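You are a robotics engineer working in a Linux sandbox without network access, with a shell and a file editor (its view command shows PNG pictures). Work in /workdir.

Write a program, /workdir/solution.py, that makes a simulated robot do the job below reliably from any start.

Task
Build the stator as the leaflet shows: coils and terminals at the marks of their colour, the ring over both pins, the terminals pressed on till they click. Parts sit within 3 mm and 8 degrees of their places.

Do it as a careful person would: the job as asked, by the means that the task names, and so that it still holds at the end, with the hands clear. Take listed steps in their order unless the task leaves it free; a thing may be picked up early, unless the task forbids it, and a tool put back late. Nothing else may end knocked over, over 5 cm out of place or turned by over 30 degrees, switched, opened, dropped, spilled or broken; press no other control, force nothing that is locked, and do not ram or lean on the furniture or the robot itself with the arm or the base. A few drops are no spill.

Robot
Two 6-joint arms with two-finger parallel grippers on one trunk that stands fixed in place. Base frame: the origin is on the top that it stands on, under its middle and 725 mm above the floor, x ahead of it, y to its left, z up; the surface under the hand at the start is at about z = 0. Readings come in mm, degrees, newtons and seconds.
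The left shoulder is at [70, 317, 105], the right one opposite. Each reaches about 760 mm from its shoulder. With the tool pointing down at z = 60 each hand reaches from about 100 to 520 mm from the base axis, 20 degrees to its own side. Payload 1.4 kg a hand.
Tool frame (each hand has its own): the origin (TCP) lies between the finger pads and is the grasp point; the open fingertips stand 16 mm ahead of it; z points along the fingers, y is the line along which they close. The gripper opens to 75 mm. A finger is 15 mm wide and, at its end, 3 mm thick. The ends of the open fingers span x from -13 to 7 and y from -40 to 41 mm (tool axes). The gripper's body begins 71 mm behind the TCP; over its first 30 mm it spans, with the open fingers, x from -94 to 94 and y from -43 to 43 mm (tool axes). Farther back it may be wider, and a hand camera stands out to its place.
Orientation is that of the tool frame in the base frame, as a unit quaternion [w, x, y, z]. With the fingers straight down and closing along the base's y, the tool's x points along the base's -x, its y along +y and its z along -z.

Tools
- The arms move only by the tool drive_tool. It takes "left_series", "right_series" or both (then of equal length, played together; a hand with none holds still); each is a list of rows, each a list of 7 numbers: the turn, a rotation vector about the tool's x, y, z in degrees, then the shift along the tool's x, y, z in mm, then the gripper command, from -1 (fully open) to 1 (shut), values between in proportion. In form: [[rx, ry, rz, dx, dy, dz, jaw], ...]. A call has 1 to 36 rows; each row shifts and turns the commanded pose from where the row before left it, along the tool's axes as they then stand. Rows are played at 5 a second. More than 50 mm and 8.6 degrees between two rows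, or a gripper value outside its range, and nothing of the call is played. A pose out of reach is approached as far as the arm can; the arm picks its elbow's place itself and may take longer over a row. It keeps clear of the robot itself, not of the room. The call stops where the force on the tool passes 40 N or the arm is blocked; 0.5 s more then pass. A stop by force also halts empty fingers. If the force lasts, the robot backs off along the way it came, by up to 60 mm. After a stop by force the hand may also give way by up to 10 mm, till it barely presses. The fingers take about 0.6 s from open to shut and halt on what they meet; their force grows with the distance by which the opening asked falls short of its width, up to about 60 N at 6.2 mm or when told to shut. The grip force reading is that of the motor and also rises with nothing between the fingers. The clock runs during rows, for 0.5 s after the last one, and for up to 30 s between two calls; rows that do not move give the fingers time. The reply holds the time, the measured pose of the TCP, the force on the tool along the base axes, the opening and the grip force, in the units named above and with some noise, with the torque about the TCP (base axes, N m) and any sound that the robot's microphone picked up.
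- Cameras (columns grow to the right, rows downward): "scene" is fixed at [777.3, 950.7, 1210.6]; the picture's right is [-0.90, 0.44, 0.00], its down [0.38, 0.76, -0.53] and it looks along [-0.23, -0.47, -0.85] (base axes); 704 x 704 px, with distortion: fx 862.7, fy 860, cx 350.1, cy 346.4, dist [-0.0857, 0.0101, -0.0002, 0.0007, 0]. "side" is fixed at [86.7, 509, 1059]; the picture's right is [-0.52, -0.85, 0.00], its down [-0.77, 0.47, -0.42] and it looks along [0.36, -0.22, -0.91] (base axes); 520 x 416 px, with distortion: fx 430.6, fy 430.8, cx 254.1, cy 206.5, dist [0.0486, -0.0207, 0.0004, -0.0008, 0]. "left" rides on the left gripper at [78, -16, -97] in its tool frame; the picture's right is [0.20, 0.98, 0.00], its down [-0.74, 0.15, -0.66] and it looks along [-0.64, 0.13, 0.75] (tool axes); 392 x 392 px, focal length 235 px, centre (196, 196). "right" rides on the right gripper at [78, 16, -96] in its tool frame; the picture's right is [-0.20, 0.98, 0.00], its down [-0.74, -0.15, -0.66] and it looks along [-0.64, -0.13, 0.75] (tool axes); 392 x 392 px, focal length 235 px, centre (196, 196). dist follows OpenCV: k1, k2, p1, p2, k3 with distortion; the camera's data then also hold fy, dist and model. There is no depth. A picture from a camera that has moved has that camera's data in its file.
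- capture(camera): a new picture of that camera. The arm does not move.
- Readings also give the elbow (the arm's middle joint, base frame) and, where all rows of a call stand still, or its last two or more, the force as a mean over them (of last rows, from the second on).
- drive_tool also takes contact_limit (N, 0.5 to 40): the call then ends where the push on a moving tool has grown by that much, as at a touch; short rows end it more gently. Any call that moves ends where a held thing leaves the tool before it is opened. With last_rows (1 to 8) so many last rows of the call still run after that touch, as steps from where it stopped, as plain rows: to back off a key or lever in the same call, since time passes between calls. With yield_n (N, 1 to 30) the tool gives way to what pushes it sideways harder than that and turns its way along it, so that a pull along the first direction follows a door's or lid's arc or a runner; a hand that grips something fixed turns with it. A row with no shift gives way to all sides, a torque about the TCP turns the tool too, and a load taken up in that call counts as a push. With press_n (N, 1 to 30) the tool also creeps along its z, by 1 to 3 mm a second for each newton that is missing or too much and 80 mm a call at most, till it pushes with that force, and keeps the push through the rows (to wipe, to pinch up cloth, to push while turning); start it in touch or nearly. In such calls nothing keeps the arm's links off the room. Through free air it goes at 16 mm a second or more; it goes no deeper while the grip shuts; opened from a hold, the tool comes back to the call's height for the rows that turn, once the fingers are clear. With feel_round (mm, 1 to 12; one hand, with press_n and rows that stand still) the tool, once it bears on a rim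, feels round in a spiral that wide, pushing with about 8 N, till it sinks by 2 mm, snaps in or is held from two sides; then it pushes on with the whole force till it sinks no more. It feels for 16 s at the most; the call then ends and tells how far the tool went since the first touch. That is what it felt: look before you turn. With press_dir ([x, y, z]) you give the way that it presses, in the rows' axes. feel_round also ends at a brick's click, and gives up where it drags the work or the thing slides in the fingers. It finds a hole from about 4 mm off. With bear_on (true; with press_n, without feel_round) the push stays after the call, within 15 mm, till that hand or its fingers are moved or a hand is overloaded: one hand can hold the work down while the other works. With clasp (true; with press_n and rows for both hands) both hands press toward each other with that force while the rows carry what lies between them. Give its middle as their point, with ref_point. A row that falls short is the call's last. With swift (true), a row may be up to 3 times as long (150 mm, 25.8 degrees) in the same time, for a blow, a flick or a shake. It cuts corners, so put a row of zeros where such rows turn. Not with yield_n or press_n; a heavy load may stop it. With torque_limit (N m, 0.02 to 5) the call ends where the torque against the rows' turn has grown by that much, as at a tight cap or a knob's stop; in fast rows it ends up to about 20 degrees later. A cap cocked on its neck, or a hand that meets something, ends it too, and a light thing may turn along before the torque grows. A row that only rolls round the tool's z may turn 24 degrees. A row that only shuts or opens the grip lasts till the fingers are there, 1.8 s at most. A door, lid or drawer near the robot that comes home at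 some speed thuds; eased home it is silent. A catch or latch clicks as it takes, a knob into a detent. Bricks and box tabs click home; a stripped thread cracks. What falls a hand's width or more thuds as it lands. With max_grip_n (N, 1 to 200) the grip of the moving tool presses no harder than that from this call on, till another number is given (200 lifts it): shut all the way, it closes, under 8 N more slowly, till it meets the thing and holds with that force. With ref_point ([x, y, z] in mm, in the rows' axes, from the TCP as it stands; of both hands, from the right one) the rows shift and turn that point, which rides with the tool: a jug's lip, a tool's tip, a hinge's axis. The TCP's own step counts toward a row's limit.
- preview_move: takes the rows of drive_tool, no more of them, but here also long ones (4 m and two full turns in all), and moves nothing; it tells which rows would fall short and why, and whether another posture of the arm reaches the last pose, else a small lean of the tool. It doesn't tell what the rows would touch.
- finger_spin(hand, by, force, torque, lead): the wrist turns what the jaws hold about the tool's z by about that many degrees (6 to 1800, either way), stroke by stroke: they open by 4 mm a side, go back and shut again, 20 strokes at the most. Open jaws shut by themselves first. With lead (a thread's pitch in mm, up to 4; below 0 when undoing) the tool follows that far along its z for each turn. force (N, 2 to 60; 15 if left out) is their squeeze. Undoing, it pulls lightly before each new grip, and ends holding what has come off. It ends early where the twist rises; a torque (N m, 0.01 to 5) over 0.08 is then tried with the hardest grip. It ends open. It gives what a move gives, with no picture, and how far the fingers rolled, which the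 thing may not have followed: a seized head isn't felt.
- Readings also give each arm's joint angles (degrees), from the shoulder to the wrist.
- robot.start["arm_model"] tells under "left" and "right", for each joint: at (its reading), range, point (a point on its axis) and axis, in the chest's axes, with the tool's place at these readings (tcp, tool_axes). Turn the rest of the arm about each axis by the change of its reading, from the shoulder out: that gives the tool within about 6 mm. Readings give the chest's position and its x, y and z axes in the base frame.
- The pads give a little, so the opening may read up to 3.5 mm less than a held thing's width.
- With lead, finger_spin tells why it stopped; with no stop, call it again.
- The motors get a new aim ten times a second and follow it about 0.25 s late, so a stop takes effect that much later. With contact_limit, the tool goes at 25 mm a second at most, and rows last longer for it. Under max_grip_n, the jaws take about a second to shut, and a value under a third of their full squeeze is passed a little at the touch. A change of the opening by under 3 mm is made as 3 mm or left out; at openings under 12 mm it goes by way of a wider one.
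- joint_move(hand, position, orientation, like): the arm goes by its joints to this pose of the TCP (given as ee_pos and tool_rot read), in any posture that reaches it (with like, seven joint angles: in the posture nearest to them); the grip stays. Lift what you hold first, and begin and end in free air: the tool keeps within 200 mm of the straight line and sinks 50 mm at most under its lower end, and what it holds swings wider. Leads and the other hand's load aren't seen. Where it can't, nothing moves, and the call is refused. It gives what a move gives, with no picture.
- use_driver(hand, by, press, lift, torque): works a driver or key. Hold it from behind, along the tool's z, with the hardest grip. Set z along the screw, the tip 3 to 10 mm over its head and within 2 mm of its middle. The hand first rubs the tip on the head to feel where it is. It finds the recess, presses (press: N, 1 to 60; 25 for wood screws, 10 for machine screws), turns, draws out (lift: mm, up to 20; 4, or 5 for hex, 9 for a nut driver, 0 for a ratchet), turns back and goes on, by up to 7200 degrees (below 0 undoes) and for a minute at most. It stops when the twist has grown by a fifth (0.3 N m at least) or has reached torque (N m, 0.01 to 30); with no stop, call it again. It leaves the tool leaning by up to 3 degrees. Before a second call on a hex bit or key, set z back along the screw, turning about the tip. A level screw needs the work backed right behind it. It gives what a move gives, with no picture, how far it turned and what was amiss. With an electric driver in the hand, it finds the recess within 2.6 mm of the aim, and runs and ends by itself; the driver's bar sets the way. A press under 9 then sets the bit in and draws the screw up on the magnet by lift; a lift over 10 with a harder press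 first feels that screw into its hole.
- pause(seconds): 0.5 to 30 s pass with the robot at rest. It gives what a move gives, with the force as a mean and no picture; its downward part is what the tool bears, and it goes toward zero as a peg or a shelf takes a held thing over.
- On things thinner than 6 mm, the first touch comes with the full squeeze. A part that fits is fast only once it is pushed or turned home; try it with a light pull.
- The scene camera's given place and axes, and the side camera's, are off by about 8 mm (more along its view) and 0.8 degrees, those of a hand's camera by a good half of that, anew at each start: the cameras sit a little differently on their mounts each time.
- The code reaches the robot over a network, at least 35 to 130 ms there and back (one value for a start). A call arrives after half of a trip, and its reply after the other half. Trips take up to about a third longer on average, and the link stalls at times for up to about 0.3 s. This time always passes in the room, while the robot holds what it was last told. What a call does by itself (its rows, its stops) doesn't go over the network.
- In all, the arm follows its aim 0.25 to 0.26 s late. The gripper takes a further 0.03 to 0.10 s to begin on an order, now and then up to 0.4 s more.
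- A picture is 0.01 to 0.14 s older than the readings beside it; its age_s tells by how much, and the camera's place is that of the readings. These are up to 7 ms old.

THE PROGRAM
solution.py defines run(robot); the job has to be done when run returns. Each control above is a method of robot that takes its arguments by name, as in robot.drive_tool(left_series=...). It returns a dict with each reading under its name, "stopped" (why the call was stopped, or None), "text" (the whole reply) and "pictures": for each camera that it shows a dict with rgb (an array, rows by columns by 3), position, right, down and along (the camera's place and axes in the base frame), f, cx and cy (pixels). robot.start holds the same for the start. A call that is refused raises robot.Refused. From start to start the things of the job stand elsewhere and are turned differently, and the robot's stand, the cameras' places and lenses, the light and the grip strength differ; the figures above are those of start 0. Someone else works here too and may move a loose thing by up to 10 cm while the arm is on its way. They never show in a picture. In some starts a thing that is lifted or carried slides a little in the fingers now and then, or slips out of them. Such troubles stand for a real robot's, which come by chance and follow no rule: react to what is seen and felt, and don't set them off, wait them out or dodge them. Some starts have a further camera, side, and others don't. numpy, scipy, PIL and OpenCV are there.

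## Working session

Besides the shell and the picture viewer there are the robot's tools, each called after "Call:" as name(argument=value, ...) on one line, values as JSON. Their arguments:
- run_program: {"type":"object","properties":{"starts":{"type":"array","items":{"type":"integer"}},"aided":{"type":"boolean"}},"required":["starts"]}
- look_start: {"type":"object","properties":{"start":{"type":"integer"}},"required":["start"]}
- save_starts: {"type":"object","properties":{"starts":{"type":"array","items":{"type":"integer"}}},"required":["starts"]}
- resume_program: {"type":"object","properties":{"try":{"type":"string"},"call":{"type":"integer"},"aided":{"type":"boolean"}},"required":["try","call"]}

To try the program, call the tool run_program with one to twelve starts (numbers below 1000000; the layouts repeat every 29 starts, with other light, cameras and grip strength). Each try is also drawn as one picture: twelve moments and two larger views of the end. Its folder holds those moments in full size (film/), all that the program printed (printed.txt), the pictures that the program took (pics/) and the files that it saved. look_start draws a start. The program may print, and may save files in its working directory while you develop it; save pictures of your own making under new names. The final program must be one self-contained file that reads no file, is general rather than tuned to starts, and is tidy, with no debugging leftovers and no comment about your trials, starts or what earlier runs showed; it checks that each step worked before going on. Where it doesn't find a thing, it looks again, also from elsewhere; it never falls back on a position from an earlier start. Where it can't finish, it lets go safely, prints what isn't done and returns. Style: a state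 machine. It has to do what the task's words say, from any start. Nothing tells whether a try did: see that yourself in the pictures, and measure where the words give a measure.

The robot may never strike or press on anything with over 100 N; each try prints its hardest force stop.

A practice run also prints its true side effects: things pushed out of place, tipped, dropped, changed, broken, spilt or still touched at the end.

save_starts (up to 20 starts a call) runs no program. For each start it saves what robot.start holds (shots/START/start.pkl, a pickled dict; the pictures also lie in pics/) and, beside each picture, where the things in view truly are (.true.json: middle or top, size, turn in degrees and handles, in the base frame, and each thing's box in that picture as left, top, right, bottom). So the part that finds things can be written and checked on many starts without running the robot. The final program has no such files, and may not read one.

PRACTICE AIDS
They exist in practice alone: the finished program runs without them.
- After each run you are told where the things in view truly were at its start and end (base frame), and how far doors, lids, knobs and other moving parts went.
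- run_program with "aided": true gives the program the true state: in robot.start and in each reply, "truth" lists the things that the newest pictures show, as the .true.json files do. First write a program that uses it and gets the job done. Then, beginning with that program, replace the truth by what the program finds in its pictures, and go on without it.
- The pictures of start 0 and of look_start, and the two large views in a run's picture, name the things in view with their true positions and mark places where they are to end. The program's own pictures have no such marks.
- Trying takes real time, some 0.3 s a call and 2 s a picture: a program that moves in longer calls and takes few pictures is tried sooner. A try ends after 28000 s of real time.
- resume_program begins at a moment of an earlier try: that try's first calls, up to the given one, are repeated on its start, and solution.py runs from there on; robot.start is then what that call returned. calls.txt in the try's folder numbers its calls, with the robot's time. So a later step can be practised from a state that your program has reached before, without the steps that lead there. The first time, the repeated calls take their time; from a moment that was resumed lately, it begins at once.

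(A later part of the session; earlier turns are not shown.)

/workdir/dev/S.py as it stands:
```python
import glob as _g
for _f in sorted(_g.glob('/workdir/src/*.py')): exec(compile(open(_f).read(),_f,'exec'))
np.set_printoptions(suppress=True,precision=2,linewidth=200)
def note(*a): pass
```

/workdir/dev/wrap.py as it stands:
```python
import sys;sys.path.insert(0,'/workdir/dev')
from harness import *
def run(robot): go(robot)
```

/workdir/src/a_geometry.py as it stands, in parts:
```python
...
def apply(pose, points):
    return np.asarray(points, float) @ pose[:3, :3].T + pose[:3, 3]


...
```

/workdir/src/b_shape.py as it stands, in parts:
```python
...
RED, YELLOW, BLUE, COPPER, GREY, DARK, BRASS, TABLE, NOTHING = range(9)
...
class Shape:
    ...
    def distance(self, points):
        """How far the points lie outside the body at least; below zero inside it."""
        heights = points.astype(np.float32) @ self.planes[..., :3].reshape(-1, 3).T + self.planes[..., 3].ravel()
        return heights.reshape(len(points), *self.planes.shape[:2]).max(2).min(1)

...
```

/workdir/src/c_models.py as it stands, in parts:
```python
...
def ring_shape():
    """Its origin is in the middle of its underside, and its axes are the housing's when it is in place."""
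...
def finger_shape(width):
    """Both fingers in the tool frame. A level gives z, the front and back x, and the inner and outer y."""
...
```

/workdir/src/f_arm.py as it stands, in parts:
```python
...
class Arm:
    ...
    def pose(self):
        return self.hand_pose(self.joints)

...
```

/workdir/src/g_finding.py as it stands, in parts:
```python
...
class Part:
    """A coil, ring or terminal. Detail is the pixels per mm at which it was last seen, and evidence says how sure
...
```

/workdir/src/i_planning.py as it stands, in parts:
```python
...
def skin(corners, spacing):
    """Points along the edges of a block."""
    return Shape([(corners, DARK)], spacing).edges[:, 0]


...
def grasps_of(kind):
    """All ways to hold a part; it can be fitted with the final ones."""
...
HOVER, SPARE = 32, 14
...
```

Call:
run_program(starts=[122,130,133,142,144,123])

```text
start 122: the program ran to its end; ended at 1302 s after 950 calls; force stops 0; side effects: none; picture: runs/035_start122/film.png
truly, at the start (base frame, mm): red coil middle [193.0, 101.0, 31.0], turned 45.0 degrees; red coil middle [454.0, 433.0, 31.0], turned 45.0 degrees; yellow coil middle [242.0, 150.0, 31.0], turned 45.0 degrees; yellow coil middle [517.0, 186.0, 26.0], turned 25.0 degrees; blue coil middle [228.0, 65.0, 31.0], turned 45.0 degrees; blue coil middle [504.0, 483.0, 31.0], turned 45.0 degrees; red coil middle [640.0, 356.0, 26.0], turned -90.0 degrees; red coil middle [342.0, 50.0, 26.0], turned -105.0 degrees; yellow coil middle [539.0, 447.0, 31.0], turned 45.0 degrees; yellow coil middle [126.0, 207.0, 26.0], turned 117.0 degrees; blue coil middle [490.0, 398.0, 31.0], turned 45.0 degrees; blue coil middle [187.0, 276.0, 26.0], turned 25.0 degrees; connection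 ring middle [174.0, -118.0, 13.0], turned 108.0 degrees; red terminal middle [684.0, 394.0, 8.0], turned 180.0 degrees; yellow terminal middle [628.0, 471.0, 8.0], turned -174.0 degrees; blue terminal middle [420.0, 532.0, 8.0], turned 176.0 degrees
truly, at the end (base frame, mm): red coil middle [353.0, 348.0, 46.0], turned 76.0 degrees; red coil middle [302.0, 260.0, 46.0], turned -135.0 degrees; yellow coil middle [303.0, 334.0, 46.0], turned 136.0 degrees; yellow coil middle [353.0, 246.0, 46.0], turned -74.0 degrees; blue coil middle [390.0, 283.0, 46.0], turned -15.0 degrees; blue coil middle [289.0, 311.0, 46.0], turned 165.0 degrees; red coil middle [377.0, 335.0, 46.0], turned 45.0 degrees; red coil middle [326.0, 247.0, 46.0], turned -105.0 degrees; yellow coil middle [377.0, 260.0, 46.0], turned -45.0 degrees; yellow coil middle [326.0, 348.0, 46.0], turned 104.0 degrees; blue coil middle [391.0, 310.0, 46.0], turned 16.0 degrees; blue coil middle [289.0, 283.0, 46.0], turned -165.0 degrees; connection ring middle [334.0, 292.0, 84.0], turned 45.0 degrees; red terminal middle [343.0, 246.0, 99.0], turned -135.0 degrees; yellow terminal middle [375.0, 260.0, 99.0], turned -150.0 degrees; blue terminal middle [390.0, 292.0, 99.0], turned -122.0 degrees
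Trouble in set_down: the yellow coil has slipped out
Trouble in make_room: matmul: Input operand 1 has a mismatch in its core dimension 0, with gufunc signature (n?,k),(k,m?)->(n?,m?) (size 0 is different from 4)
The stator is built.

start 130: the program ran to its end; ended at 1088 s after 830 calls; force stops 0; side effects: none; picture: runs/035_start130/film.png
truly, at the start (base frame, mm): red coil middle [516.0, 390.0, 31.0], turned -135.0 degrees; red coil middle [356.0, 20.0, 26.0], turned 10.0 degrees; yellow coil middle [466.0, 341.0, 31.0], turned -135.0 degrees; yellow coil middle [182.0, 133.0, 31.0], turned -135.0 degrees; blue coil middle [481.0, 425.0, 31.0], turned -135.0 degrees; blue coil middle [203.0, 12.0, 31.0], turned -135.0 degrees; red coil middle [133.0, 83.0, 31.0], turned -135.0 degrees; red coil middle [431.0, 376.0, 31.0], turned -135.0 degrees; yellow coil middle [168.0, 48.0, 31.0], turned -135.0 degrees; yellow coil middle [616.0, 417.0, 26.0], turned -65.0 degrees; blue coil middle [217.0, 97.0, 31.0], turned -135.0 degrees; blue coil middle [545.0, 289.0, 27.0], turned 120.0 degrees; connection ring middle [742.0, 509.0, 13.0], turned -170.0 degrees; red terminal middle [-50.0, 193.0, 8.0], turned 133.0 degrees; yellow terminal middle [57.0, 86.0, 14.0], turned -128.0 degrees; blue terminal middle [276.0, -49.0, 8.0], turned -34.0 degrees
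truly, at the end (base frame, mm): red coil middle [405.0, 235.0, 46.0], turned 45.0 degrees; red coil middle [381.0, 248.0, 46.0], turned 74.0 degrees; yellow coil middle [405.0, 161.0, 46.0], turned -45.0 degrees; yellow coil middle [331.0, 235.0, 46.0], turned 136.0 degrees; blue coil middle [419.0, 184.0, 46.0], turned -15.0 degrees; blue coil middle [317.0, 212.0, 46.0], turned 165.0 degrees; red coil middle [354.0, 147.0, 46.0], turned -105.0 degrees; red coil middle [330.0, 161.0, 46.0], turned -135.0 degrees; yellow coil middle [382.0, 147.0, 46.0], turned -74.0 degrees; yellow coil middle [355.0, 249.0, 46.0], turned 105.0 degrees; blue coil middle [318.0, 185.0, 46.0], turned -165.0 degrees; blue coil middle [419.0, 212.0, 46.0], turned 15.0 degrees; connection ring middle [373.0, 203.0, 84.0], turned -135.0 degrees; red terminal middle [364.0, 249.0, 99.0], turned 91.0 degrees; yellow terminal middle [332.0, 235.0, 99.0], turned 168.0 degrees; blue terminal middle [317.0, 203.0, 99.0], turned 175.0 degrees
Trouble in set_down: the blue terminal isn't where it was
The stator is built.

start 133: the program ran to its end; ended at 1158 s after 918 calls; force stops 0; side effects: none; picture: runs/035_start133/film.png
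truly, at the start (base frame, mm): red coil middle [285.0, -58.0, 31.0], turned -90.0 degrees; red coil middle [338.0, -489.0, 31.0], turned -91.0 degrees; yellow coil middle [285.0, -128.0, 31.0], turned -90.0 degrees; yellow coil middle [228.0, -437.0, 23.0], turned -91.0 degrees; blue coil middle [235.0, -58.0, 31.0], turned -90.0 degrees; blue coil middle [337.0, -559.0, 31.0], turned -91.0 degrees; red coil middle [49.0, -504.0, 26.0], turned 138.0 degrees; red coil middle [159.0, -246.0, 26.0], turned 60.0 degrees; yellow coil middle [246.0, -635.0, 18.0], turned -145.0 degrees; yellow coil middle [410.0, -80.0, 26.0], turned 50.0 degrees; blue coil middle [278.0, -436.0, 23.0], turned -88.0 degrees; blue coil middle [423.0, -149.0, 26.0], turned 96.0 degrees; connection ring middle [234.0, 99.0, 13.0], turned -143.0 degrees; red terminal middle [313.0, -714.0, 8.0], turned 38.0 degrees; yellow terminal middle [147.0, -643.0, 8.0], turned 67.0 degrees; blue terminal middle [443.0, -613.0, 8.0], turned 25.0 degrees
truly, at the end (base frame, mm): red coil middle [320.0, -352.0, 46.0], turned -89.0 degrees; red coil middle [346.0, -345.0, 46.0], turned -59.0 degrees; yellow coil middle [268.0, -300.0, 46.0], turned 180.0 degrees; yellow coil middle [366.0, -326.0, 46.0], turned -30.0 degrees; blue coil middle [294.0, -346.0, 46.0], turned -121.0 degrees; blue coil middle [274.0, -326.0, 46.0], turned -150.0 degrees; red coil middle [319.0, -247.0, 46.0], turned 89.0 degrees; red coil middle [293.0, -254.0, 46.0], turned 120.0 degrees; yellow coil middle [275.0, -274.0, 46.0], turned 151.0 degrees; yellow coil middle [372.0, -300.0, 46.0], turned 0.0 degrees; blue coil middle [347.0, -254.0, 46.0], turned 60.0 degrees; blue coil middle [366.0, -274.0, 46.0], turned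 30.0 degrees; connection ring middle [320.0, -293.0, 84.0], turned -90.0 degrees; red terminal middle [281.0, -267.0, 99.0], turned 117.0 degrees; yellow terminal middle [269.0, -300.0, 99.0], turned 117.0 degrees; blue terminal middle [281.0, -332.0, 99.0], turned 116.0 degrees
Trouble in set_down: the yellow coil has slipped out
Trouble in set_down: the blue coil has slipped out
Trouble in fetch: the blue terminal isn't where it was
The stator is built.

start 142: the program ran to its end; ended at 1006 s after 777 calls; force stops 0; side effects: none; picture: runs/035_start142/film.png
truly, at the start (base frame, mm): red coil middle [496.0, 402.0, 31.0], turned -133.0 degrees; red coil middle [321.0, 60.0, 27.0], turned 151.0 degrees; yellow coil middle [448.0, 351.0, 31.0], turned -133.0 degrees; yellow coil middle [196.0, 131.0, 31.0], turned -135.0 degrees; blue coil middle [459.0, 436.0, 31.0], turned -133.0 degrees; blue coil middle [281.0, -30.0, 26.0], turned 174.0 degrees; red coil middle [146.0, 82.0, 31.0], turned -135.0 degrees; red coil middle [381.0, 422.0, 26.0], turned 42.0 degrees; yellow coil middle [182.0, 46.0, 31.0], turned -135.0 degrees; yellow coil middle [586.0, 301.0, 26.0], turned 50.0 degrees; blue coil middle [231.0, 96.0, 31.0], turned -135.0 degrees; blue coil middle [584.0, 213.0, 26.0], turned 173.0 degrees; connection ring middle [586.0, 575.0, 13.0], turned 76.0 degrees; red terminal middle [107.0, 184.0, 8.0], turned -113.0 degrees; yellow terminal middle [80.0, -1.0, 8.0], turned -66.0 degrees; blue terminal middle [200.0, -134.0, 8.0], turned -2.0 degrees
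truly, at the end (base frame, mm): red coil middle [405.0, 236.0, 46.0], turned 45.0 degrees; red coil middle [354.0, 147.0, 46.0], turned -105.0 degrees; yellow coil middle [405.0, 161.0, 46.0], turned -45.0 degrees; yellow coil middle [330.0, 235.0, 46.0], turned 134.0 degrees; blue coil middle [419.0, 184.0, 46.0], turned -15.0 degrees; blue coil middle [317.0, 184.0, 46.0], turned -166.0 degrees; red coil middle [331.0, 161.0, 46.0], turned -135.0 degrees; red coil middle [381.0, 248.0, 46.0], turned 73.0 degrees; yellow coil middle [382.0, 147.0, 46.0], turned -75.0 degrees; yellow coil middle [354.0, 249.0, 46.0], turned 104.0 degrees; blue coil middle [317.0, 212.0, 46.0], turned 165.0 degrees; blue coil middle [419.0, 211.0, 46.0], turned 16.0 degrees; connection ring middle [373.0, 203.0, 84.0], turned -135.0 degrees; red terminal middle [364.0, 249.0, 99.0], turned 93.0 degrees; yellow terminal middle [332.0, 234.0, 99.0], turned 132.0 degrees; blue terminal middle [317.0, 202.0, 99.0], turned -142.0 degrees
Trouble in fetch: the ring isn't where it was
Trouble in fetch: the ring isn't where it was
The stator is built.

start 144: the program ran to its end; ended at 1220 s after 925 calls; force stops 0; side effects: none; picture: runs/035_start144/film.png
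truly, at the start (base frame, mm): red coil middle [171.0, -51.0, 31.0], turned -45.0 degrees; red coil middle [575.0, -223.0, 31.0], turned -21.0 degrees; yellow coil middle [221.0, -101.0, 31.0], turned -45.0 degrees; yellow coil middle [267.0, -314.0, 26.0], turned 90.0 degrees; blue coil middle [136.0, -87.0, 31.0], turned -45.0 degrees; blue coil middle [640.0, -247.0, 31.0], turned -21.0 degrees; red coil middle [272.0, -412.0, 26.0], turned 78.0 degrees; red coil middle [131.0, -198.0, 26.0], turned -5.0 degrees; yellow coil middle [623.0, -294.0, 31.0], turned -21.0 degrees; yellow coil middle [276.0, 94.0, 26.0], turned 100.0 degrees; blue coil middle [557.0, -270.0, 31.0], turned -21.0 degrees; blue coil middle [410.0, -4.0, 26.0], turned -105.0 degrees; connection ring middle [100.0, 126.0, 13.0], turned -65.0 degrees; red terminal middle [435.0, -549.0, 8.0], turned 140.0 degrees; yellow terminal middle [391.0, -495.0, 8.0], turned 155.0 degrees; blue terminal middle [723.0, -367.0, 8.0], turned -161.0 degrees
truly, at the end (base frame, mm): red coil middle [331.0, -161.0, 46.0], turned 135.0 degrees; red coil middle [405.0, -235.0, 46.0], turned -45.0 degrees; yellow coil middle [330.0, -235.0, 46.0], turned -134.0 degrees; yellow coil middle [404.0, -161.0, 46.0], turned 44.0 degrees; blue coil middle [354.0, -249.0, 46.0], turned -105.0 degrees; blue coil middle [354.0, -147.0, 46.0], turned 105.0 degrees; red coil middle [317.0, -184.0, 46.0], turned 165.0 degrees; red coil middle [418.0, -212.0, 46.0], turned -14.0 degrees; yellow coil middle [418.0, -184.0, 46.0], turned 15.0 degrees; yellow coil middle [317.0, -211.0, 46.0], turned -164.0 degrees; blue coil middle [381.0, -147.0, 46.0], turned 73.0 degrees; blue coil middle [381.0, -249.0, 46.0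], turned -75.0 degrees; connection ring middle [362.0, -193.0, 84.0], turned -45.0 degrees; red terminal middle [316.0, -202.0, 99.0], turned -75.0 degrees; yellow terminal middle [331.0, -234.0, 99.0], turned -68.0 degrees; blue terminal middle [363.0, -249.0, 99.0], turned -49.0 degrees
The stator is built.

start 123: the program ran to its end; ended at 974 s after 723 calls; force stops 0; side effects: none; picture: runs/035_start123/film.png
truly, at the start (base frame, mm): red coil middle [185.0, -57.0, 31.0], turned -90.0 degrees; red coil middle [345.0, -362.0, 26.0], turned 128.0 degrees; yellow coil middle [174.0, -177.0, 27.0], turned 173.0 degrees; yellow coil middle [52.0, -509.0, 18.0], turned 155.0 degrees; blue coil middle [87.0, 9.0, 26.0], turned 156.0 degrees; blue coil middle [398.0, -525.0, 26.0], turned -21.0 degrees; red coil middle [48.0, -466.0, 26.0], turned 106.0 degrees; red coil middle [93.0, -147.0, 27.0], turned 38.0 degrees; yellow coil middle [185.0, -548.0, 31.0], turned -90.0 degrees; yellow coil middle [346.0, -39.0, 26.0], turned 85.0 degrees; blue coil middle [185.0, -478.0, 31.0], turned -90.0 degrees; blue coil middle [306.0, -154.0, 26.0], turned -178.0 degrees; connection ring middle [197.0, 166.0, 13.0], turned -56.0 degrees; red terminal middle [11.0, -530.0, 8.0], turned -8.0 degrees; yellow terminal middle [151.0, -728.0, 8.0], turned -74.0 degrees; blue terminal middle [342.0, -672.0, 8.0], turned 44.0 degrees
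truly, at the end (base frame, mm): red coil middle [220.0, -353.0, 46.0], turned -90.0 degrees; red coil middle [220.0, -247.0, 46.0], turned 90.0 degrees; yellow coil middle [175.0, -274.0, 46.0], turned 150.0 degrees; yellow coil middle [168.0, -301.0, 46.0], turned 178.0 degrees; blue coil middle [246.0, -255.0, 46.0], turned 60.0 degrees; blue coil middle [194.0, -346.0, 46.0], turned -121.0 degrees; red coil middle [194.0, -255.0, 46.0], turned 120.0 degrees; red coil middle [246.0, -346.0, 46.0], turned -59.0 degrees; yellow coil middle [273.0, -301.0, 46.0], turned 0.0 degrees; yellow coil middle [266.0, -327.0, 46.0], turned -30.0 degrees; blue coil middle [174.0, -326.0, 46.0], turned -150.0 degrees; blue coil middle [266.0, -273.0, 46.0], turned 30.0 degrees; connection ring middle [220.0, -293.0, 84.0], turned -90.0 degrees; red terminal middle [181.0, -267.0, 99.0], turned -5.0 degrees; yellow terminal middle [169.0, -299.0, 99.0], turned -29.0 degrees; blue terminal middle [181.0, -332.0, 99.0], turned 100.0 degrees
The stator is built.
```

View /workdir/runs/035_start122/film.png

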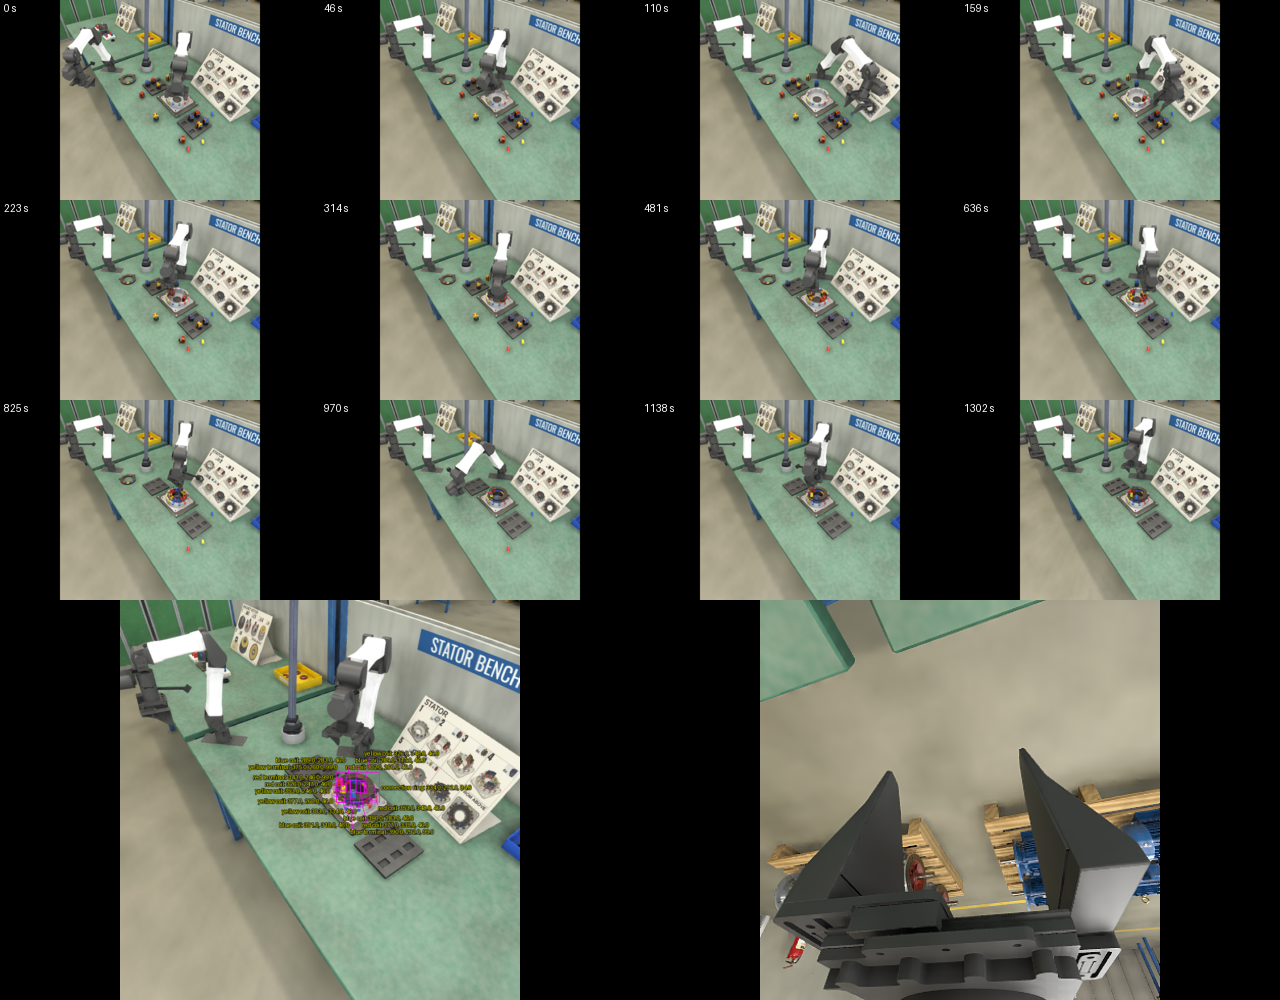

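```bash
cd /workdir; cp solution.py dev/final_035.py; cp dev/wrap.py solution.py; ls runs/035_start122; head -5 runs/035_start122/calls.txt; cat dev/st.py dev/lg; df -h /workdir | tail -1
```

```text
calls.txt
film
film.png
pics
printed.txt
solution.py
1 0.1 s preview_move
2 1.7 s drive_tool
3 1.8 s preview_move
4 3.4 s drive_tool
5 3.5 s capture
"""st.py RUN : short account of each start"""
import sys,glob,re
for d in sorted(glob.glob(f'/workdir/runs/{sys.argv[1]}*')) if len(sys.argv)==2 else [x for a in sys.argv[1:] for x in glob.glob(f'/workdir/runs/{a}*')]:
    try: T=open(d+'/log.txt').read()
    except OSError: continue
    L=T.splitlines();c=lambda k:sum(k in l for l in L)
    print('==',d.split('/')[-1],L[-1][:70],'| fetch',c('STATE fetch'),'set_down',c('STATE set_down'),'drag',c('raked'),'felt',c('] felt'),'surveys',c('] survey'),'push',c('STATE push_home'),'barred',c('barred'))
    for l in L:
        if re.search(r'PRINT|Error|passed its limit|blocked|out of reach',l): print('  ',l[:150].replace('PRINT ','').replace('STOPPED ',''))
#!/bin/bash
# lg RUN from to [exclude]
awk -F'[][ ]' -v a=$2 -v b=$3 '$2>=a && $2<=b' /workdir/runs/$1*/log.txt | grep -v -E "${4:-settle|lower|STATE fetch|] housing}" | sed 's/stopped in row/row/; s/: the force on the tool changed by as much as was asked; the commanded pose now l[ie]*//' | cut -c1-170
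/dev/vda        252G   18G   64G  22% /
```

Call:
run_program(starts=[122,133,142])

```text
start 122: the program ran to its end; ended at 1291 s after 942 calls; force stops 0; side effects: none; picture: runs/036_start122/film.png
truly, at the start (base frame, mm): red coil middle [193.0, 101.0, 31.0], turned 45.0 degrees; red coil middle [454.0, 433.0, 31.0], turned 45.0 degrees; yellow coil middle [242.0, 150.0, 31.0], turned 45.0 degrees; yellow coil middle [517.0, 186.0, 26.0], turned 25.0 degrees; blue coil middle [228.0, 65.0, 31.0], turned 45.0 degrees; blue coil middle [504.0, 483.0, 31.0], turned 45.0 degrees; red coil middle [640.0, 356.0, 26.0], turned -90.0 degrees; red coil middle [342.0, 50.0, 26.0], turned -105.0 degrees; yellow coil middle [539.0, 447.0, 31.0], turned 45.0 degrees; yellow coil middle [126.0, 207.0, 26.0], turned 117.0 degrees; blue coil middle [490.0, 398.0, 31.0], turned 45.0 degrees; blue coil middle [187.0, 276.0, 26.0], turned 25.0 degrees; connection ring middle [174.0, -118.0, 13.0], turned 108.0 degrees; red terminal middle [684.0, 394.0, 8.0], turned 180.0 degrees; yellow terminal middle [628.0, 471.0, 8.0], turned -174.0 degrees; blue terminal middle [420.0, 532.0, 8.0], turned 176.0 degrees
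truly, at the end (base frame, mm): red coil middle [353.0, 348.0, 46.0], turned 75.0 degrees; red coil middle [376.0, 335.0, 46.0], turned 43.0 degrees; yellow coil middle [303.0, 334.0, 46.0], turned 135.0 degrees; yellow coil middle [352.0, 246.0, 46.0], turned -74.0 degrees; blue coil middle [390.0, 283.0, 46.0], turned -14.0 degrees; blue coil middle [390.0, 311.0, 46.0], turned 14.0 degrees; red coil middle [302.0, 260.0, 46.0], turned -135.0 degrees; red coil middle [325.0, 246.0, 46.0], turned -105.0 degrees; yellow coil middle [376.0, 260.0, 46.0], turned -44.0 degrees; yellow coil middle [326.0, 348.0, 46.0], turned 105.0 degrees; blue coil middle [289.0, 311.0, 46.0], turned 166.0 degrees; blue coil middle [289.0, 283.0, 46.0], turned -166.0 degrees; connection ring middle [335.0, 292.0, 84.0], turned 45.0 degrees; red terminal middle [344.0, 246.0, 99.0], turned 120.0 degrees; yellow terminal middle [376.0, 261.0, 99.0], turned -147.0 degrees; blue terminal middle [391.0, 292.0, 99.0], turned -147.0 degrees

start 133: the program ran to its end; ended at 1233 s after 949 calls; force stops 0; side effects: none; picture: runs/036_start133/film.png
truly, at the start (base frame, mm): red coil middle [285.0, -58.0, 31.0], turned -90.0 degrees; red coil middle [338.0, -489.0, 31.0], turned -91.0 degrees; yellow coil middle [285.0, -128.0, 31.0], turned -90.0 degrees; yellow coil middle [228.0, -437.0, 23.0], turned -91.0 degrees; blue coil middle [235.0, -58.0, 31.0], turned -90.0 degrees; blue coil middle [337.0, -559.0, 31.0], turned -91.0 degrees; red coil middle [49.0, -504.0, 26.0], turned 138.0 degrees; red coil middle [159.0, -246.0, 26.0], turned 60.0 degrees; yellow coil middle [246.0, -635.0, 18.0], turned -145.0 degrees; yellow coil middle [410.0,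 -80.0, 26.0], turned 50.0 degrees; blue coil middle [278.0, -436.0, 23.0], turned -88.0 degrees; blue coil middle [423.0, -149.0, 26.0], turned 96.0 degrees; connection ring middle [234.0, 99.0, 13.0], turned -143.0 degrees; red terminal middle [313.0, -714.0, 8.0], turned 38.0 degrees; yellow terminal middle [147.0, -643.0, 8.0], turned 67.0 degrees; blue terminal middle [443.0, -613.0, 8.0], turned 25.0 degrees
truly, at the end (base frame, mm): red coil middle [346.0, -345.0, 46.0], turned -59.0 degrees; red coil middle [320.0, -352.0, 46.0], turned -90.0 degrees; yellow coil middle [268.0, -300.0, 46.0], turned 180.0 degrees; yellow coil middle [365.0, -327.0, 46.0], turned -29.0 degrees; blue coil middle [294.0, -346.0, 46.0], turned -120.0 degrees; blue coil middle [275.0, -326.0, 46.0], turned -150.0 degrees; red coil middle [320.0, -247.0, 46.0], turned 90.0 degrees; red coil middle [294.0, -254.0, 46.0], turned 121.0 degrees; yellow coil middle [274.0, -274.0, 46.0], turned 150.0 degrees; yellow coil middle [373.0, -300.0, 46.0], turned 0.0 degrees; blue coil middle [366.0, -274.0, 46.0], turned 30.0 degrees; blue coil middle [346.0, -254.0, 46.0], turned 58.0 degrees; connection ring middle [320.0, -294.0, 84.0], turned -90.0 degrees; red terminal middle [281.0, -268.0, 99.0], turned 48.0 degrees; yellow terminal middle [269.0, -301.0, 99.0], turned 50.0 degrees; blue terminal middle [281.0, -334.0, 99.0], turned 64.0 degrees

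start 142: the program ran to its end; ended at 1053 s after 820 calls; force stops 0; side effects: none; picture: runs/036_start142/film.png
truly, at the start (base frame, mm): red coil middle [496.0, 402.0, 31.0], turned -133.0 degrees; red coil middle [321.0, 60.0, 27.0], turned 151.0 degrees; yellow coil middle [448.0, 351.0, 31.0], turned -133.0 degrees; yellow coil middle [196.0, 131.0, 31.0], turned -135.0 degrees; blue coil middle [459.0, 436.0, 31.0], turned -133.0 degrees; blue coil middle [281.0, -30.0, 26.0], turned 174.0 degrees; red coil middle [146.0, 82.0, 31.0], turned -135.0 degrees; red coil middle [381.0, 422.0, 26.0], turned 42.0 degrees; yellow coil middle [182.0, 46.0, 31.0], turned -135.0 degrees; yellow coil middle [586.0, 301.0, 26.0], turned 50.0 degrees; blue coil middle [231.0, 96.0, 31.0], turned -135.0 degrees; blue coil middle [584.0, 213.0, 26.0], turned 173.0 degrees; connection ring middle [586.0, 575.0, 13.0], turned 76.0 degrees; red terminal middle [107.0, 184.0, 8.0], turned -113.0 degrees; yellow terminal middle [80.0, -1.0, 8.0], turned -66.0 degrees; blue terminal middle [200.0, -134.0, 8.0], turned -2.0 degrees
truly, at the end (base frame, mm): red coil middle [405.0, 235.0, 46.0], turned 45.0 degrees; red coil middle [354.0, 147.0, 46.0], turned -105.0 degrees; yellow coil middle [405.0, 161.0, 46.0], turned -44.0 degrees; yellow coil middle [331.0, 235.0, 46.0], turned 134.0 degrees; blue coil middle [418.0, 184.0, 46.0], turned -15.0 degrees; blue coil middle [317.0, 184.0, 46.0], turned -165.0 degrees; red coil middle [331.0, 161.0, 46.0], turned -134.0 degrees; red coil middle [381.0, 249.0, 46.0], turned 73.0 degrees; yellow coil middle [382.0, 147.0, 46.0], turned -75.0 degrees; yellow coil middle [354.0, 249.0, 46.0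], turned 105.0 degrees; blue coil middle [317.0, 212.0, 46.0], turned 164.0 degrees; blue coil middle [419.0, 212.0, 46.0], turned 16.0 degrees; connection ring middle [373.0, 203.0, 84.0], turned -135.0 degrees; red terminal middle [364.0, 249.0, 99.0], turned 93.0 degrees; yellow terminal middle [332.0, 234.0, 99.0], turned 124.0 degrees; blue terminal middle [317.0, 202.0, 99.0], turned -139.0 degrees
```

```bash
cd /workdir; cp dev/final_035.py solution.py; python3 dev/st.py 036; grep -n -B22 -A6 "PRINT Trouble" runs/036_start122/log.txt | cut -d- -f2- | grep -v -E "settle|lower|\] housing" | cut -c1-190 | head -90
```

```text
== 036_start122 [942 1291s p169] end real 995 cpu 244 | fetch 31 set_down 12 drag 3 felt 2 surveys 4 push 0 barred 0
   [556 741s p104] Trouble in pick_up: the blue coil has slipped out
   [745 1015s p137] Trouble in make_room: the red terminal isn't where it was
   [940 1283s p169] The stator is built.
== 036_start133 [949 1233s p170] end real 913 cpu 198 | fetch 30 set_down 12 drag 0 felt 1 surveys 9 push 0 barred 0
   [308 404s p65] Trouble in insert_coil: the yellow coil has slipped out
   [631 820s p115] Trouble in pick_up: the blue coil has slipped out
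   [947 1227s p170] The stator is built.
== 036_start142 [820 1052s p151] end real 778 cpu 174 | fetch 27 set_down 9 drag 0 felt 0 surveys 4 push 0 barred 0
   [518 667s p99] Trouble in pick_up: something is under the fingers
   [524 672s p100] Trouble in fetch: the ring isn't where it was
   [818 1046s p151] The stator is built.
[536 711s p102] hold 55.07 [ 0.1 -0.2 -0.2  0.5  1.1  0. ] 18.00
[538 717s p102] lined up [-1.  -0.1 33.5  0.   0.1  0. ]
[540 719s p102] in [-0.6 -0.1  6.1 -0.1  0.   0. ]
[541 720s p102]   opened 81.63 [-0.3  1.1  0.8]
[543 722s p102]   lifted 112.02
[543 722s p102] STATE check_seat
[544 722s p103] MEASURE blue coil [ 0.5 -0.1  1.3 -0.  -1.1 -0.4] [29, 29, 0, 0, 0, 0]
[544 722s p103] STATE fetch
[544 722s p103] take blue coil [506.1 398.8  28.9] [-0.  0.  1.] 44.67 139.26 0.00 grasp 8 None 5.27 [  99.8   85.5  -19.3   13.4  -23.5 -146.9]
[548 729s p104] take blue coil [505.2 400.1  29.3] [ 0. -0.  1.] 44.62 77.24 0.00 grasp 10 0 1.36 [-0.2  0.1  0.7  6.8  5.8 -0.1]
[548 729s p104] STATE pick_up
[554 738s p104] shut 18.00 50.9 [-0.3  0.8  1. ]
[556 741s p104] STOPPED stopped in row 6 (left hand): the held thing left the tool; the commanded pose is now the measured one [ 0.4 -0.1 -0.3]
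391:[556 741s p104] PRINT Trouble in pick_up: the blue coil has slipped out
[556 741s p104] STATE recover
[557 742s p104] STATE search
[557 742s p104] STATE survey
[563 745s p107] survey [500. 380.   0.] 16 16
[563 745s p107] STATE fetch
[563 745s p107] take blue coil [502.2 371.7  25.3] [0.2 1.  0. ] -10.19 49.67 0.00 grasp 3 None 11.08 [ 13.1  -4.1 -41.  -40.9 -87.4 148.1]
-
[725 989s p133] in hand [-2.  -0.1 -2.7 -0.  -0.5  0. ]
[725 989s p133] STATE fit_terminal
[729 993s p134] hold 17.31 [ 0.   0.3  0.  -0.1 -0.8  0. ] 13.90
[729 993s p134] ring 300.11 308.33 [ 0.4 -0.   0.9 -0.3 -0.4  0.1]
[732 997s p135] hold 7.00 [ 0.1 -0.3  0.   0.1 -0.2 -0. ] 13.90
[732 997s p135] ring 273.03 272.52 [ 0.2  0.   0.8  0.2 -0.3  0.1]
[733 1000s p135] lined up [-0.1  0.3 16.5 -0.   0.2 -0.1]
[735 1002s p135] in [0.2 0.3 3.  0.2 0.3 0. ]
[736 1004s p135]   bearing 106.75 [-0.5  0.2 13.3]
[737 1006s p135]   eased 107.08 [-2.3 -0.3  4.4]
[737 1006s p135] pressed [ 0.2  0.1 -0.3  1.3  1.3 -0.1] 1
[738 1008s p135]   opened 102.70 [-0.5  0.2  0.9]
[740 1010s p135]   lifted 127.86
[740 1010s p135] STATE check_seat
[741 1010s p136] MEASURE yellow terminal [-0.1  0.3  0.6  0.6  0.6  0.1] [17, 15, 0, 0]
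[741 1010s p136] STATE fetch
[741 1010s p136] STATE make_room
[741 1010s p136] drag red terminal [708.9 395.7   3.1] [-64.2 -27.8   0. ] [722.3 403.1  17.9] [11.5 68.4 34.7 42.3  3.7 96.6]
550:[745 1015s p137] PRINT Trouble in make_room: the red terminal isn't where it was
[745 1015s p137] STATE recover
[746 1018s p137] STATE fetch
[749 1021s p138] STATE make_room
[749 1021s p138] drag red terminal [699.9 396.4   7.6] [-54.7 -43.6   0. ] [711.1 414.7  17.4] [ 16.6  68.1  37.5  37.2 -12.6  77.5]
[752 1024s p139] drag red terminal [703.4 395.6   7.6] [-64.2 -27.9   0. ] [716.6 403.5  17.9] [  4.6  69.7  31.8  44.1   2.7 -85.7]
```

```bash
cd /workdir; dev/lg 036_start142 495 590 'settle|STATE fetch|] housing'; dev/lg 036_start122 740 790
```

```text
[495 636s p94]   opened 85.43 [-0.7 -0.9 -0.1]
[497 638s p94]   lifted 115.53
[497 638s p94] STATE check_seat
[498 638s p95] MEASURE blue coil [ 0.6 -0.1  0.9 -1.2 -0.8  1.6] [55, 53, 0, 0, 0, 0]
[498 638s p95] STATE check_coils
[505 645s p97] MEASURE yellow coil [ 0.1 -0.2 -0.2 -0.2 -0.  -0.6] [116, 94, 32, 0, 0, 0, 108, 108, 72, 20, 12, 0]
[505 645s p97] MEASURE yellow coil [-0.3  0.1 -0.2 -0.1 -0.1 -0.5] [129, 70, 60, 0, 0, 0, 106, 66, 55, 0, 0, 0]
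[505 645s p97] MEASURE blue coil [ 0.2 -0.1 -0.4  0.1  0.3  1. ] [50, 51, 0, 0, 0, 0, 70, 52, 37, 15, 0, 0]
[505 645s p97] MEASURE blue coil [ 0.3  0.1 -0.1  0.3  0.1 -0.7] [69, 68, 48, 19, 0, 0, 59, 52, 40, 0, 0, 0]
[505 645s p97] MEASURE yellow coil [-0.2 -0.3  0.  -0.5 -0.2 -0.1] [115, 114, 36, 0, 0, 0, 96, 94, 0, 0, 0, 0]
[505 645s p97] MEASURE red coil [ 0.3  0.4 -0.1  0.  -0.3  0.4] [67, 70, 0, 0, 0, 0, 88, 86, 53, 13, 0, 0]
[505 645s p97] MEASURE blue coil [ 0.2 -0.8  0.1 -0.8 -0.5  0.3] [40, 49, 0, 0, 0, 0, 61, 64, 50, 0, 0, 0]
[505 645s p97] MEASURE red coil [ 0.   0.4 -0.2 -0.5 -0.7 -1.6] [73, 50, 0, 0, 0, 0, 113, 114, 112, 93, 0, 0]
[505 645s p97] MEASURE yellow coil [ 1.1  0.3 -0.2 -0.5 -2.6 -0.2] [79, 81, 77, 0, 0, 0, 69, 68, 0, 0, 0, 0]
[505 645s p97] MEASURE red coil [-0.1 -0.3 -0.6  0.3  0.9 -0.6] [94, 86, 80, 34, 0, 0, 37, 38, 0, 0, 0, 0]
[505 645s p97] MEASURE blue coil [-0.2  0.2 -0.1  0.3 -0.5 -0. ] [28, 29, 25, 16, 0, 0, 18, 19, 0, 0, 0, 0]
[505 645s p97] MEASURE red coil [-0.5  0.1 -1.1  1.   0.3  0.8] [68, 68, 61, 32, 21, 0, 33, 39, 0, 0, 0, 0]
[508 656s p98] take ring [603.7 576.4  -0. ] [ 0. -0.  1.] -104.34 513.51 0.00 grasp 133 None 6.36 [-10.1  45.6 -62.5  -1.5  24.  -10.1]
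[511 658s p99] take ring [601.9 576.   -4.5] [ 0. -0.  1.] -104.36 397.52 0.00 grasp 133 None 4.93 [-1.6 -0.3 -4.  -0.   0.5 -0. ]
[511 658s p99] STATE pick_up
[516 666s p99]   lower [1.9 1.1 9.2] [1.8 0.7 2.7]
[518 667s p99] STOPPED row 2 (left hand) [-2.1 -1.   0.1]
[518 667s p99]   lower [1.5 1.8 9.3] [-2.1 -1.   0.1]
[518 667s p99] PRINT Trouble in pick_up: something is under the fingers
[518 667s p99] STATE recover
[524 672s p100] PRINT Trouble in fetch: the ring isn't where it was
[524 672s p100] STATE recover
[526 676s p100] STATE search
[526 676s p100] STATE survey
[531 678s p103] survey [628. 564.   0.] 16 16
[531 678s p103] take ring [606.1 575.6  -0. ] [ 0. -0.  1.] -104.72 449.77 0.00 grasp 133 None 6.59 [-32.5  52.3 -51.   -1.1  24.   -8.9]
[534 681s p104] take ring [603.7 577.6  -4.2] [ 0. -0.  1.] -104.55 387.65 0.00 grasp 133 None 5.15 [-2.2  1.9 -3.8 -0.   0.4  0.2]
[534 681s p104] STATE pick_up
[538 686s p104]   lower [2.6 1.5 7.1] [1.9 0.9 0.1]
[540 687s p104]   lower [3.6 0.2 5.1] [-3.3 -2.   1.3]
[542 688s p104]   lower [2.3 2.  5.5] [ 2.6 -0.1  3.9]
[543 690s p104] shut 23.20 57.6 [ 0.7 -0.2  3.5]
[546 692s p105] hold 305.43 [-6.1 -1.4 -3.2 -2.6 -2.2  9.5] 23.20
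[546 692s p105] in hand [-11.7  -1.4   1.4  -2.6  -2.2   9.5]
[546 692s p105] STATE set_down
[550 700s p106] hold 296.09 [ 0.2 -0.2 -0.1  0.2  0.3  0.1] 23.20
[553 704s p106] STOPPED row 5 (left hand) [1.2 1.2 0.8]
[553 704s p106]   down True [-0.1  1.3  1.4  0.3 -0.  -0.4]
[554 706s p106]   opened 22.19 [-1.  -0.3 -0.5]
[556 708s p106]   lifted 51.15
[558 710s p107] take ring [266.7 389.6   0.1] [-0.  0.  1.] 79.70 299.92 0.00 grasp 130 0 0.64 [  0.6  -7.8  -5.2   0.8  22.3 168.5]
[562 717s p108] take ring [267.4 389.9   0. ] [-0.  0.  1.] 79.56 358.04 0.00 grasp 130 0 -0.98 [ 0.6  0.2  0.3 -0.2 -0.4 -0.1]
[562 717s p108] STATE pick_up
[566 722s p108]   lower [ 0.5 -0.4  1.1] [2.2 0.1 0.3]
[567 723s p108]   lower [0.  0.3 0.7] [0.9 0.3 2.6]
[568 724s p108] shut 22.30 57.1 [0.1 0.7 2. ]
[571 726s p109] hold 266.18 [-3.8  0.8 -1.1  2.2 -0.6 -7.8] 22.30
[571 726s p109] in hand [-5.5  0.8  0.1  2.2 -0.6 -7.8]
[571 726s p109] STATE lay_ring
[575 731s p110] hold 325.09 [-0.2  0.1 -0.   0.1  0.8 -0. ] 22.00
[579 737s p111] hold 305.95 [-0.   0.1 -0.  -0.1  0.5 -0.1] 22.00
[580 741s p111] lined up [-0.   0.2 17.2  0.1  0.1 -0. ]
[582 743s p111] in [ 0.9  0.2  1.8 -0.2 -0.3  0.2]
[583 744s p111]   opened 92.05 [ 0.2 -0.4  0.3]
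[585 746s p111]   lifted 119.64
[585 746s p111] STATE check_seat
[586 746s p112] MEASURE ring [ 0.1 -0.4  0.2  0.1  0.5 -0. ] [343, 343, 58, 45, 348]
[586 746s p112] take yellow terminal [89.9 -3.8  7.6] [ 1. -0. -0.] 54.21 63.14 0.50 grasp 14 None 11.97 [-328.8 -166.   -66.8  -13.7   12.6   62.8]
[590 752s p113] take yellow terminal [91.9 -4.8  7.6] [ 1. -0. -0.] 26.53 47.41 0.62 grasp 14 None 9.91 [ 1.9 -1.1  0.   0.  -0.  -0.7]
[590 752s p113] STATE pick_up
[740 1010s p135]   lifted 127.86
[740 1010s p135] STATE check_seat
[741 1010s p136] MEASURE yellow terminal [-0.1  0.3  0.6  0.6  0.6  0.1] [17, 15, 0, 0]
[741 1010s p136] STATE make_room
[741 1010s p136] drag red terminal [708.9 395.7   3.1] [-64.2 -27.8   0. ] [722.3 403.1  17.9] [11.5 68.4 34.7 42.3  3.7 96.6]
[745 1015s p137] PRINT Trouble in make_room: the red terminal isn't where it was
[745 1015s p137] STATE recover
[749 1021s p138] STATE make_room
[749 1021s p138] drag red terminal [699.9 396.4   7.6] [-54.7 -43.6   0. ] [711.1 414.7  17.4] [ 16.6  68.1  37.5  37.2 -12.6  77.5]
[752 1024s p139] drag red terminal [703.4 395.6   7.6] [-64.2 -27.9   0. ] [716.6 403.5  17.9] [  4.6  69.7  31.8  44.1   2.7 -85.7]
[762 1039s p139]   raked [-14.4  -5.6   9.3   0.6  -2.8  -0.2] [2.9 0.5 0.1]
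[764 1041s p139]   raked [-35.5 -16.2   1.2   0.5  -2.4  -0.3] [2.7 0.7 0.7]
[766 1043s p139]   raked [-54.1 -25.6   4.6   0.5  -3.4  -0.4] [7.5 0.2 0.6]
[773 1048s p140] take red terminal [654.1 389.9   7.6] [1. 0. 0.] 51.37 17.92 0.10 grasp 25 None 17.24 [ 45.3  42.9 -55.6 -60.1 -56.1 104.7]
[776 1055s p141] take red terminal [652.1 386.8   7.6] [1. 0. 0.] 43.86 6.87 0.28 grasp 25 None 15.63 [-2.  -3.  -0.   0.  -0.  -0.3]
[776 1055s p141] STATE pick_up
[782 1064s p141] shut 27.10 50.6 [-0.2 -1.   1.7]
[785 1066s p142] hold 0.00 [ 1.9  0.   0.1 -0.   0.   0. ] 27.10
[785 1066s p142] in hand [-0.6  0.   0.1  0.   0.   0. ]
[785 1066s p142] STATE set_down
[789 1073s p143] hold 11.65 [-0.1 -0.3  0.  -0.1  0.   0. ] 27.10
```

```bash
cd /workdir/dev; cat > q5.py <<'EOF'
from S import *
for kind in ('ring','coil','terminal'):
    shape=Part(kind,RED,None).shape;out=[]
    for i,g in enumerate(grasps_of(kind)):
        r=[]
        for w in (g.width+SPARE,g.width+SPARE/2,g.width+2):
            pts=np.vstack([skin(c,1.5) for c,_ in finger_shape(w).blocks])
            r.append(shape.distance(apply(g.pose,pts)).min())
        if min(r[:2])<1.5 and (kind!='ring' or 126<=i<140): out.append((i,g.width,np.round(r,1),np.round(g.pose[2,0],2)))
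    print(kind,len(out));[print('  ',*o) for o in out[:30]]
for i in range(126,140):
    g=grasps_of('ring')[i];shape=ring_shape()
    print(i,g.pose[2,0].round(2),[round(float(shape.distance(apply(g.pose,np.vstack([skin(c,1.5) for c,_ in finger_shape(w).blocks]))).min()),1) for w in (44,36,29,24)])
EOF
python3 q5.py
```

```text
ring 8
   126 22 [ 3.4  1.1 -0.7] 0.0
   127 22 [ 3.4  1.1 -0.7] 0.0
   129 22 [ 0.9 -0.9 -1.8] 0.26
   130 22 [ 0.9 -0.9 -1.8] 0.26
   133 22 [-2.3 -2.7 -2.7] 0.47
   134 22 [-2.3 -2.7 -2.7] 0.47
   137 22 [-3.7 -3.6 -3.5] 0.64
   138 22 [-3.7 -3.6 -3.5] 0.64
coil 28
   0 18.6 [0.7 0.7 0.7] -0.87
   1 18.6 [-0.7 -2.2 -1.6] 0.87
   2 18.6 [0.6 0.6 0.6] -0.77
   3 18.6 [0.2 0.1 0.1] 0.77
   4 18.6 [0.7 0.7 0.7] -0.64
   5 18.6 [0.6 0.6 0.6] 0.64
   6 18.6 [1. 1. 1.] -0.5
   7 18.6 [1. 1. 1.] 0.5
   18 18.6 [1. 1. 1.] 0.5
   19 18.6 [1. 1. 1.] -0.5
   20 18.6 [0.6 0.6 0.6] 0.64
   21 18.6 [0.7 0.7 0.7] -0.64
   22 18.6 [0.2 0.1 0.1] 0.77
   23 18.6 [0.6 0.6 0.6] -0.77
   24 18.6 [-0.7 -2.2 -1.6] 0.87
   25 18.6 [0.7 0.7 0.7] -0.87
   100 18.6 [-1.  -1.5 -1.5] 0.71
   101 18.6 [-1.5 -1.5 -1.5] -0.71
   102 18.6 [-0.7 -0.9 -0.9] 0.5
   103 18.6 [-0.7 -0.9 -0.9] -0.5
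   104 18.6 [0.1 0.1 0.1] 0.26
   105 18.6 [0.1 0.1 0.1] -0.26
   108 18.6 [0.1 0.1 0.1] -0.26
   109 18.6 [0.1 0.1 0.1] 0.26
   110 18.6 [-0.7 -0.9 -0.9] -0.5
   111 18.6 [-0.7 -0.9 -0.9] 0.5
   112 18.6 [-1.5 -1.5 -1.5] -0.71
   113 18.6 [-1.  -1.5 -1.5] 0.71
terminal 0
126 0.0 [6.0, 3.4, 1.1, -0.7]
127 0.0 [6.0, 3.4, 1.1, -0.7]
128 -0.26 [7.5, 5.0, 2.1, -0.1]
129 0.26 [2.6, 0.9, -0.9, -1.8]
130 0.26 [2.6, 0.9, -0.9, -1.8]
131 -0.26 [7.5, 5.0, 2.1, -0.1]
132 -0.47 [7.5, 5.3, 2.6, 0.2]
133 0.47 [-1.2, -2.3, -2.7, -2.7]
134 0.47 [-1.2, -2.3, -2.7, -2.7]
135 -0.47 [7.5, 5.3, 2.6, 0.2]
136 -0.64 [6.9, 4.2, 1.6, -0.2]
137 0.64 [-3.3, -3.7, -3.6, -3.5]
138 0.64 [-3.3, -3.7, -3.6, -3.5]
139 -0.64 [6.9, 4.2, 1.6, -0.2]
```

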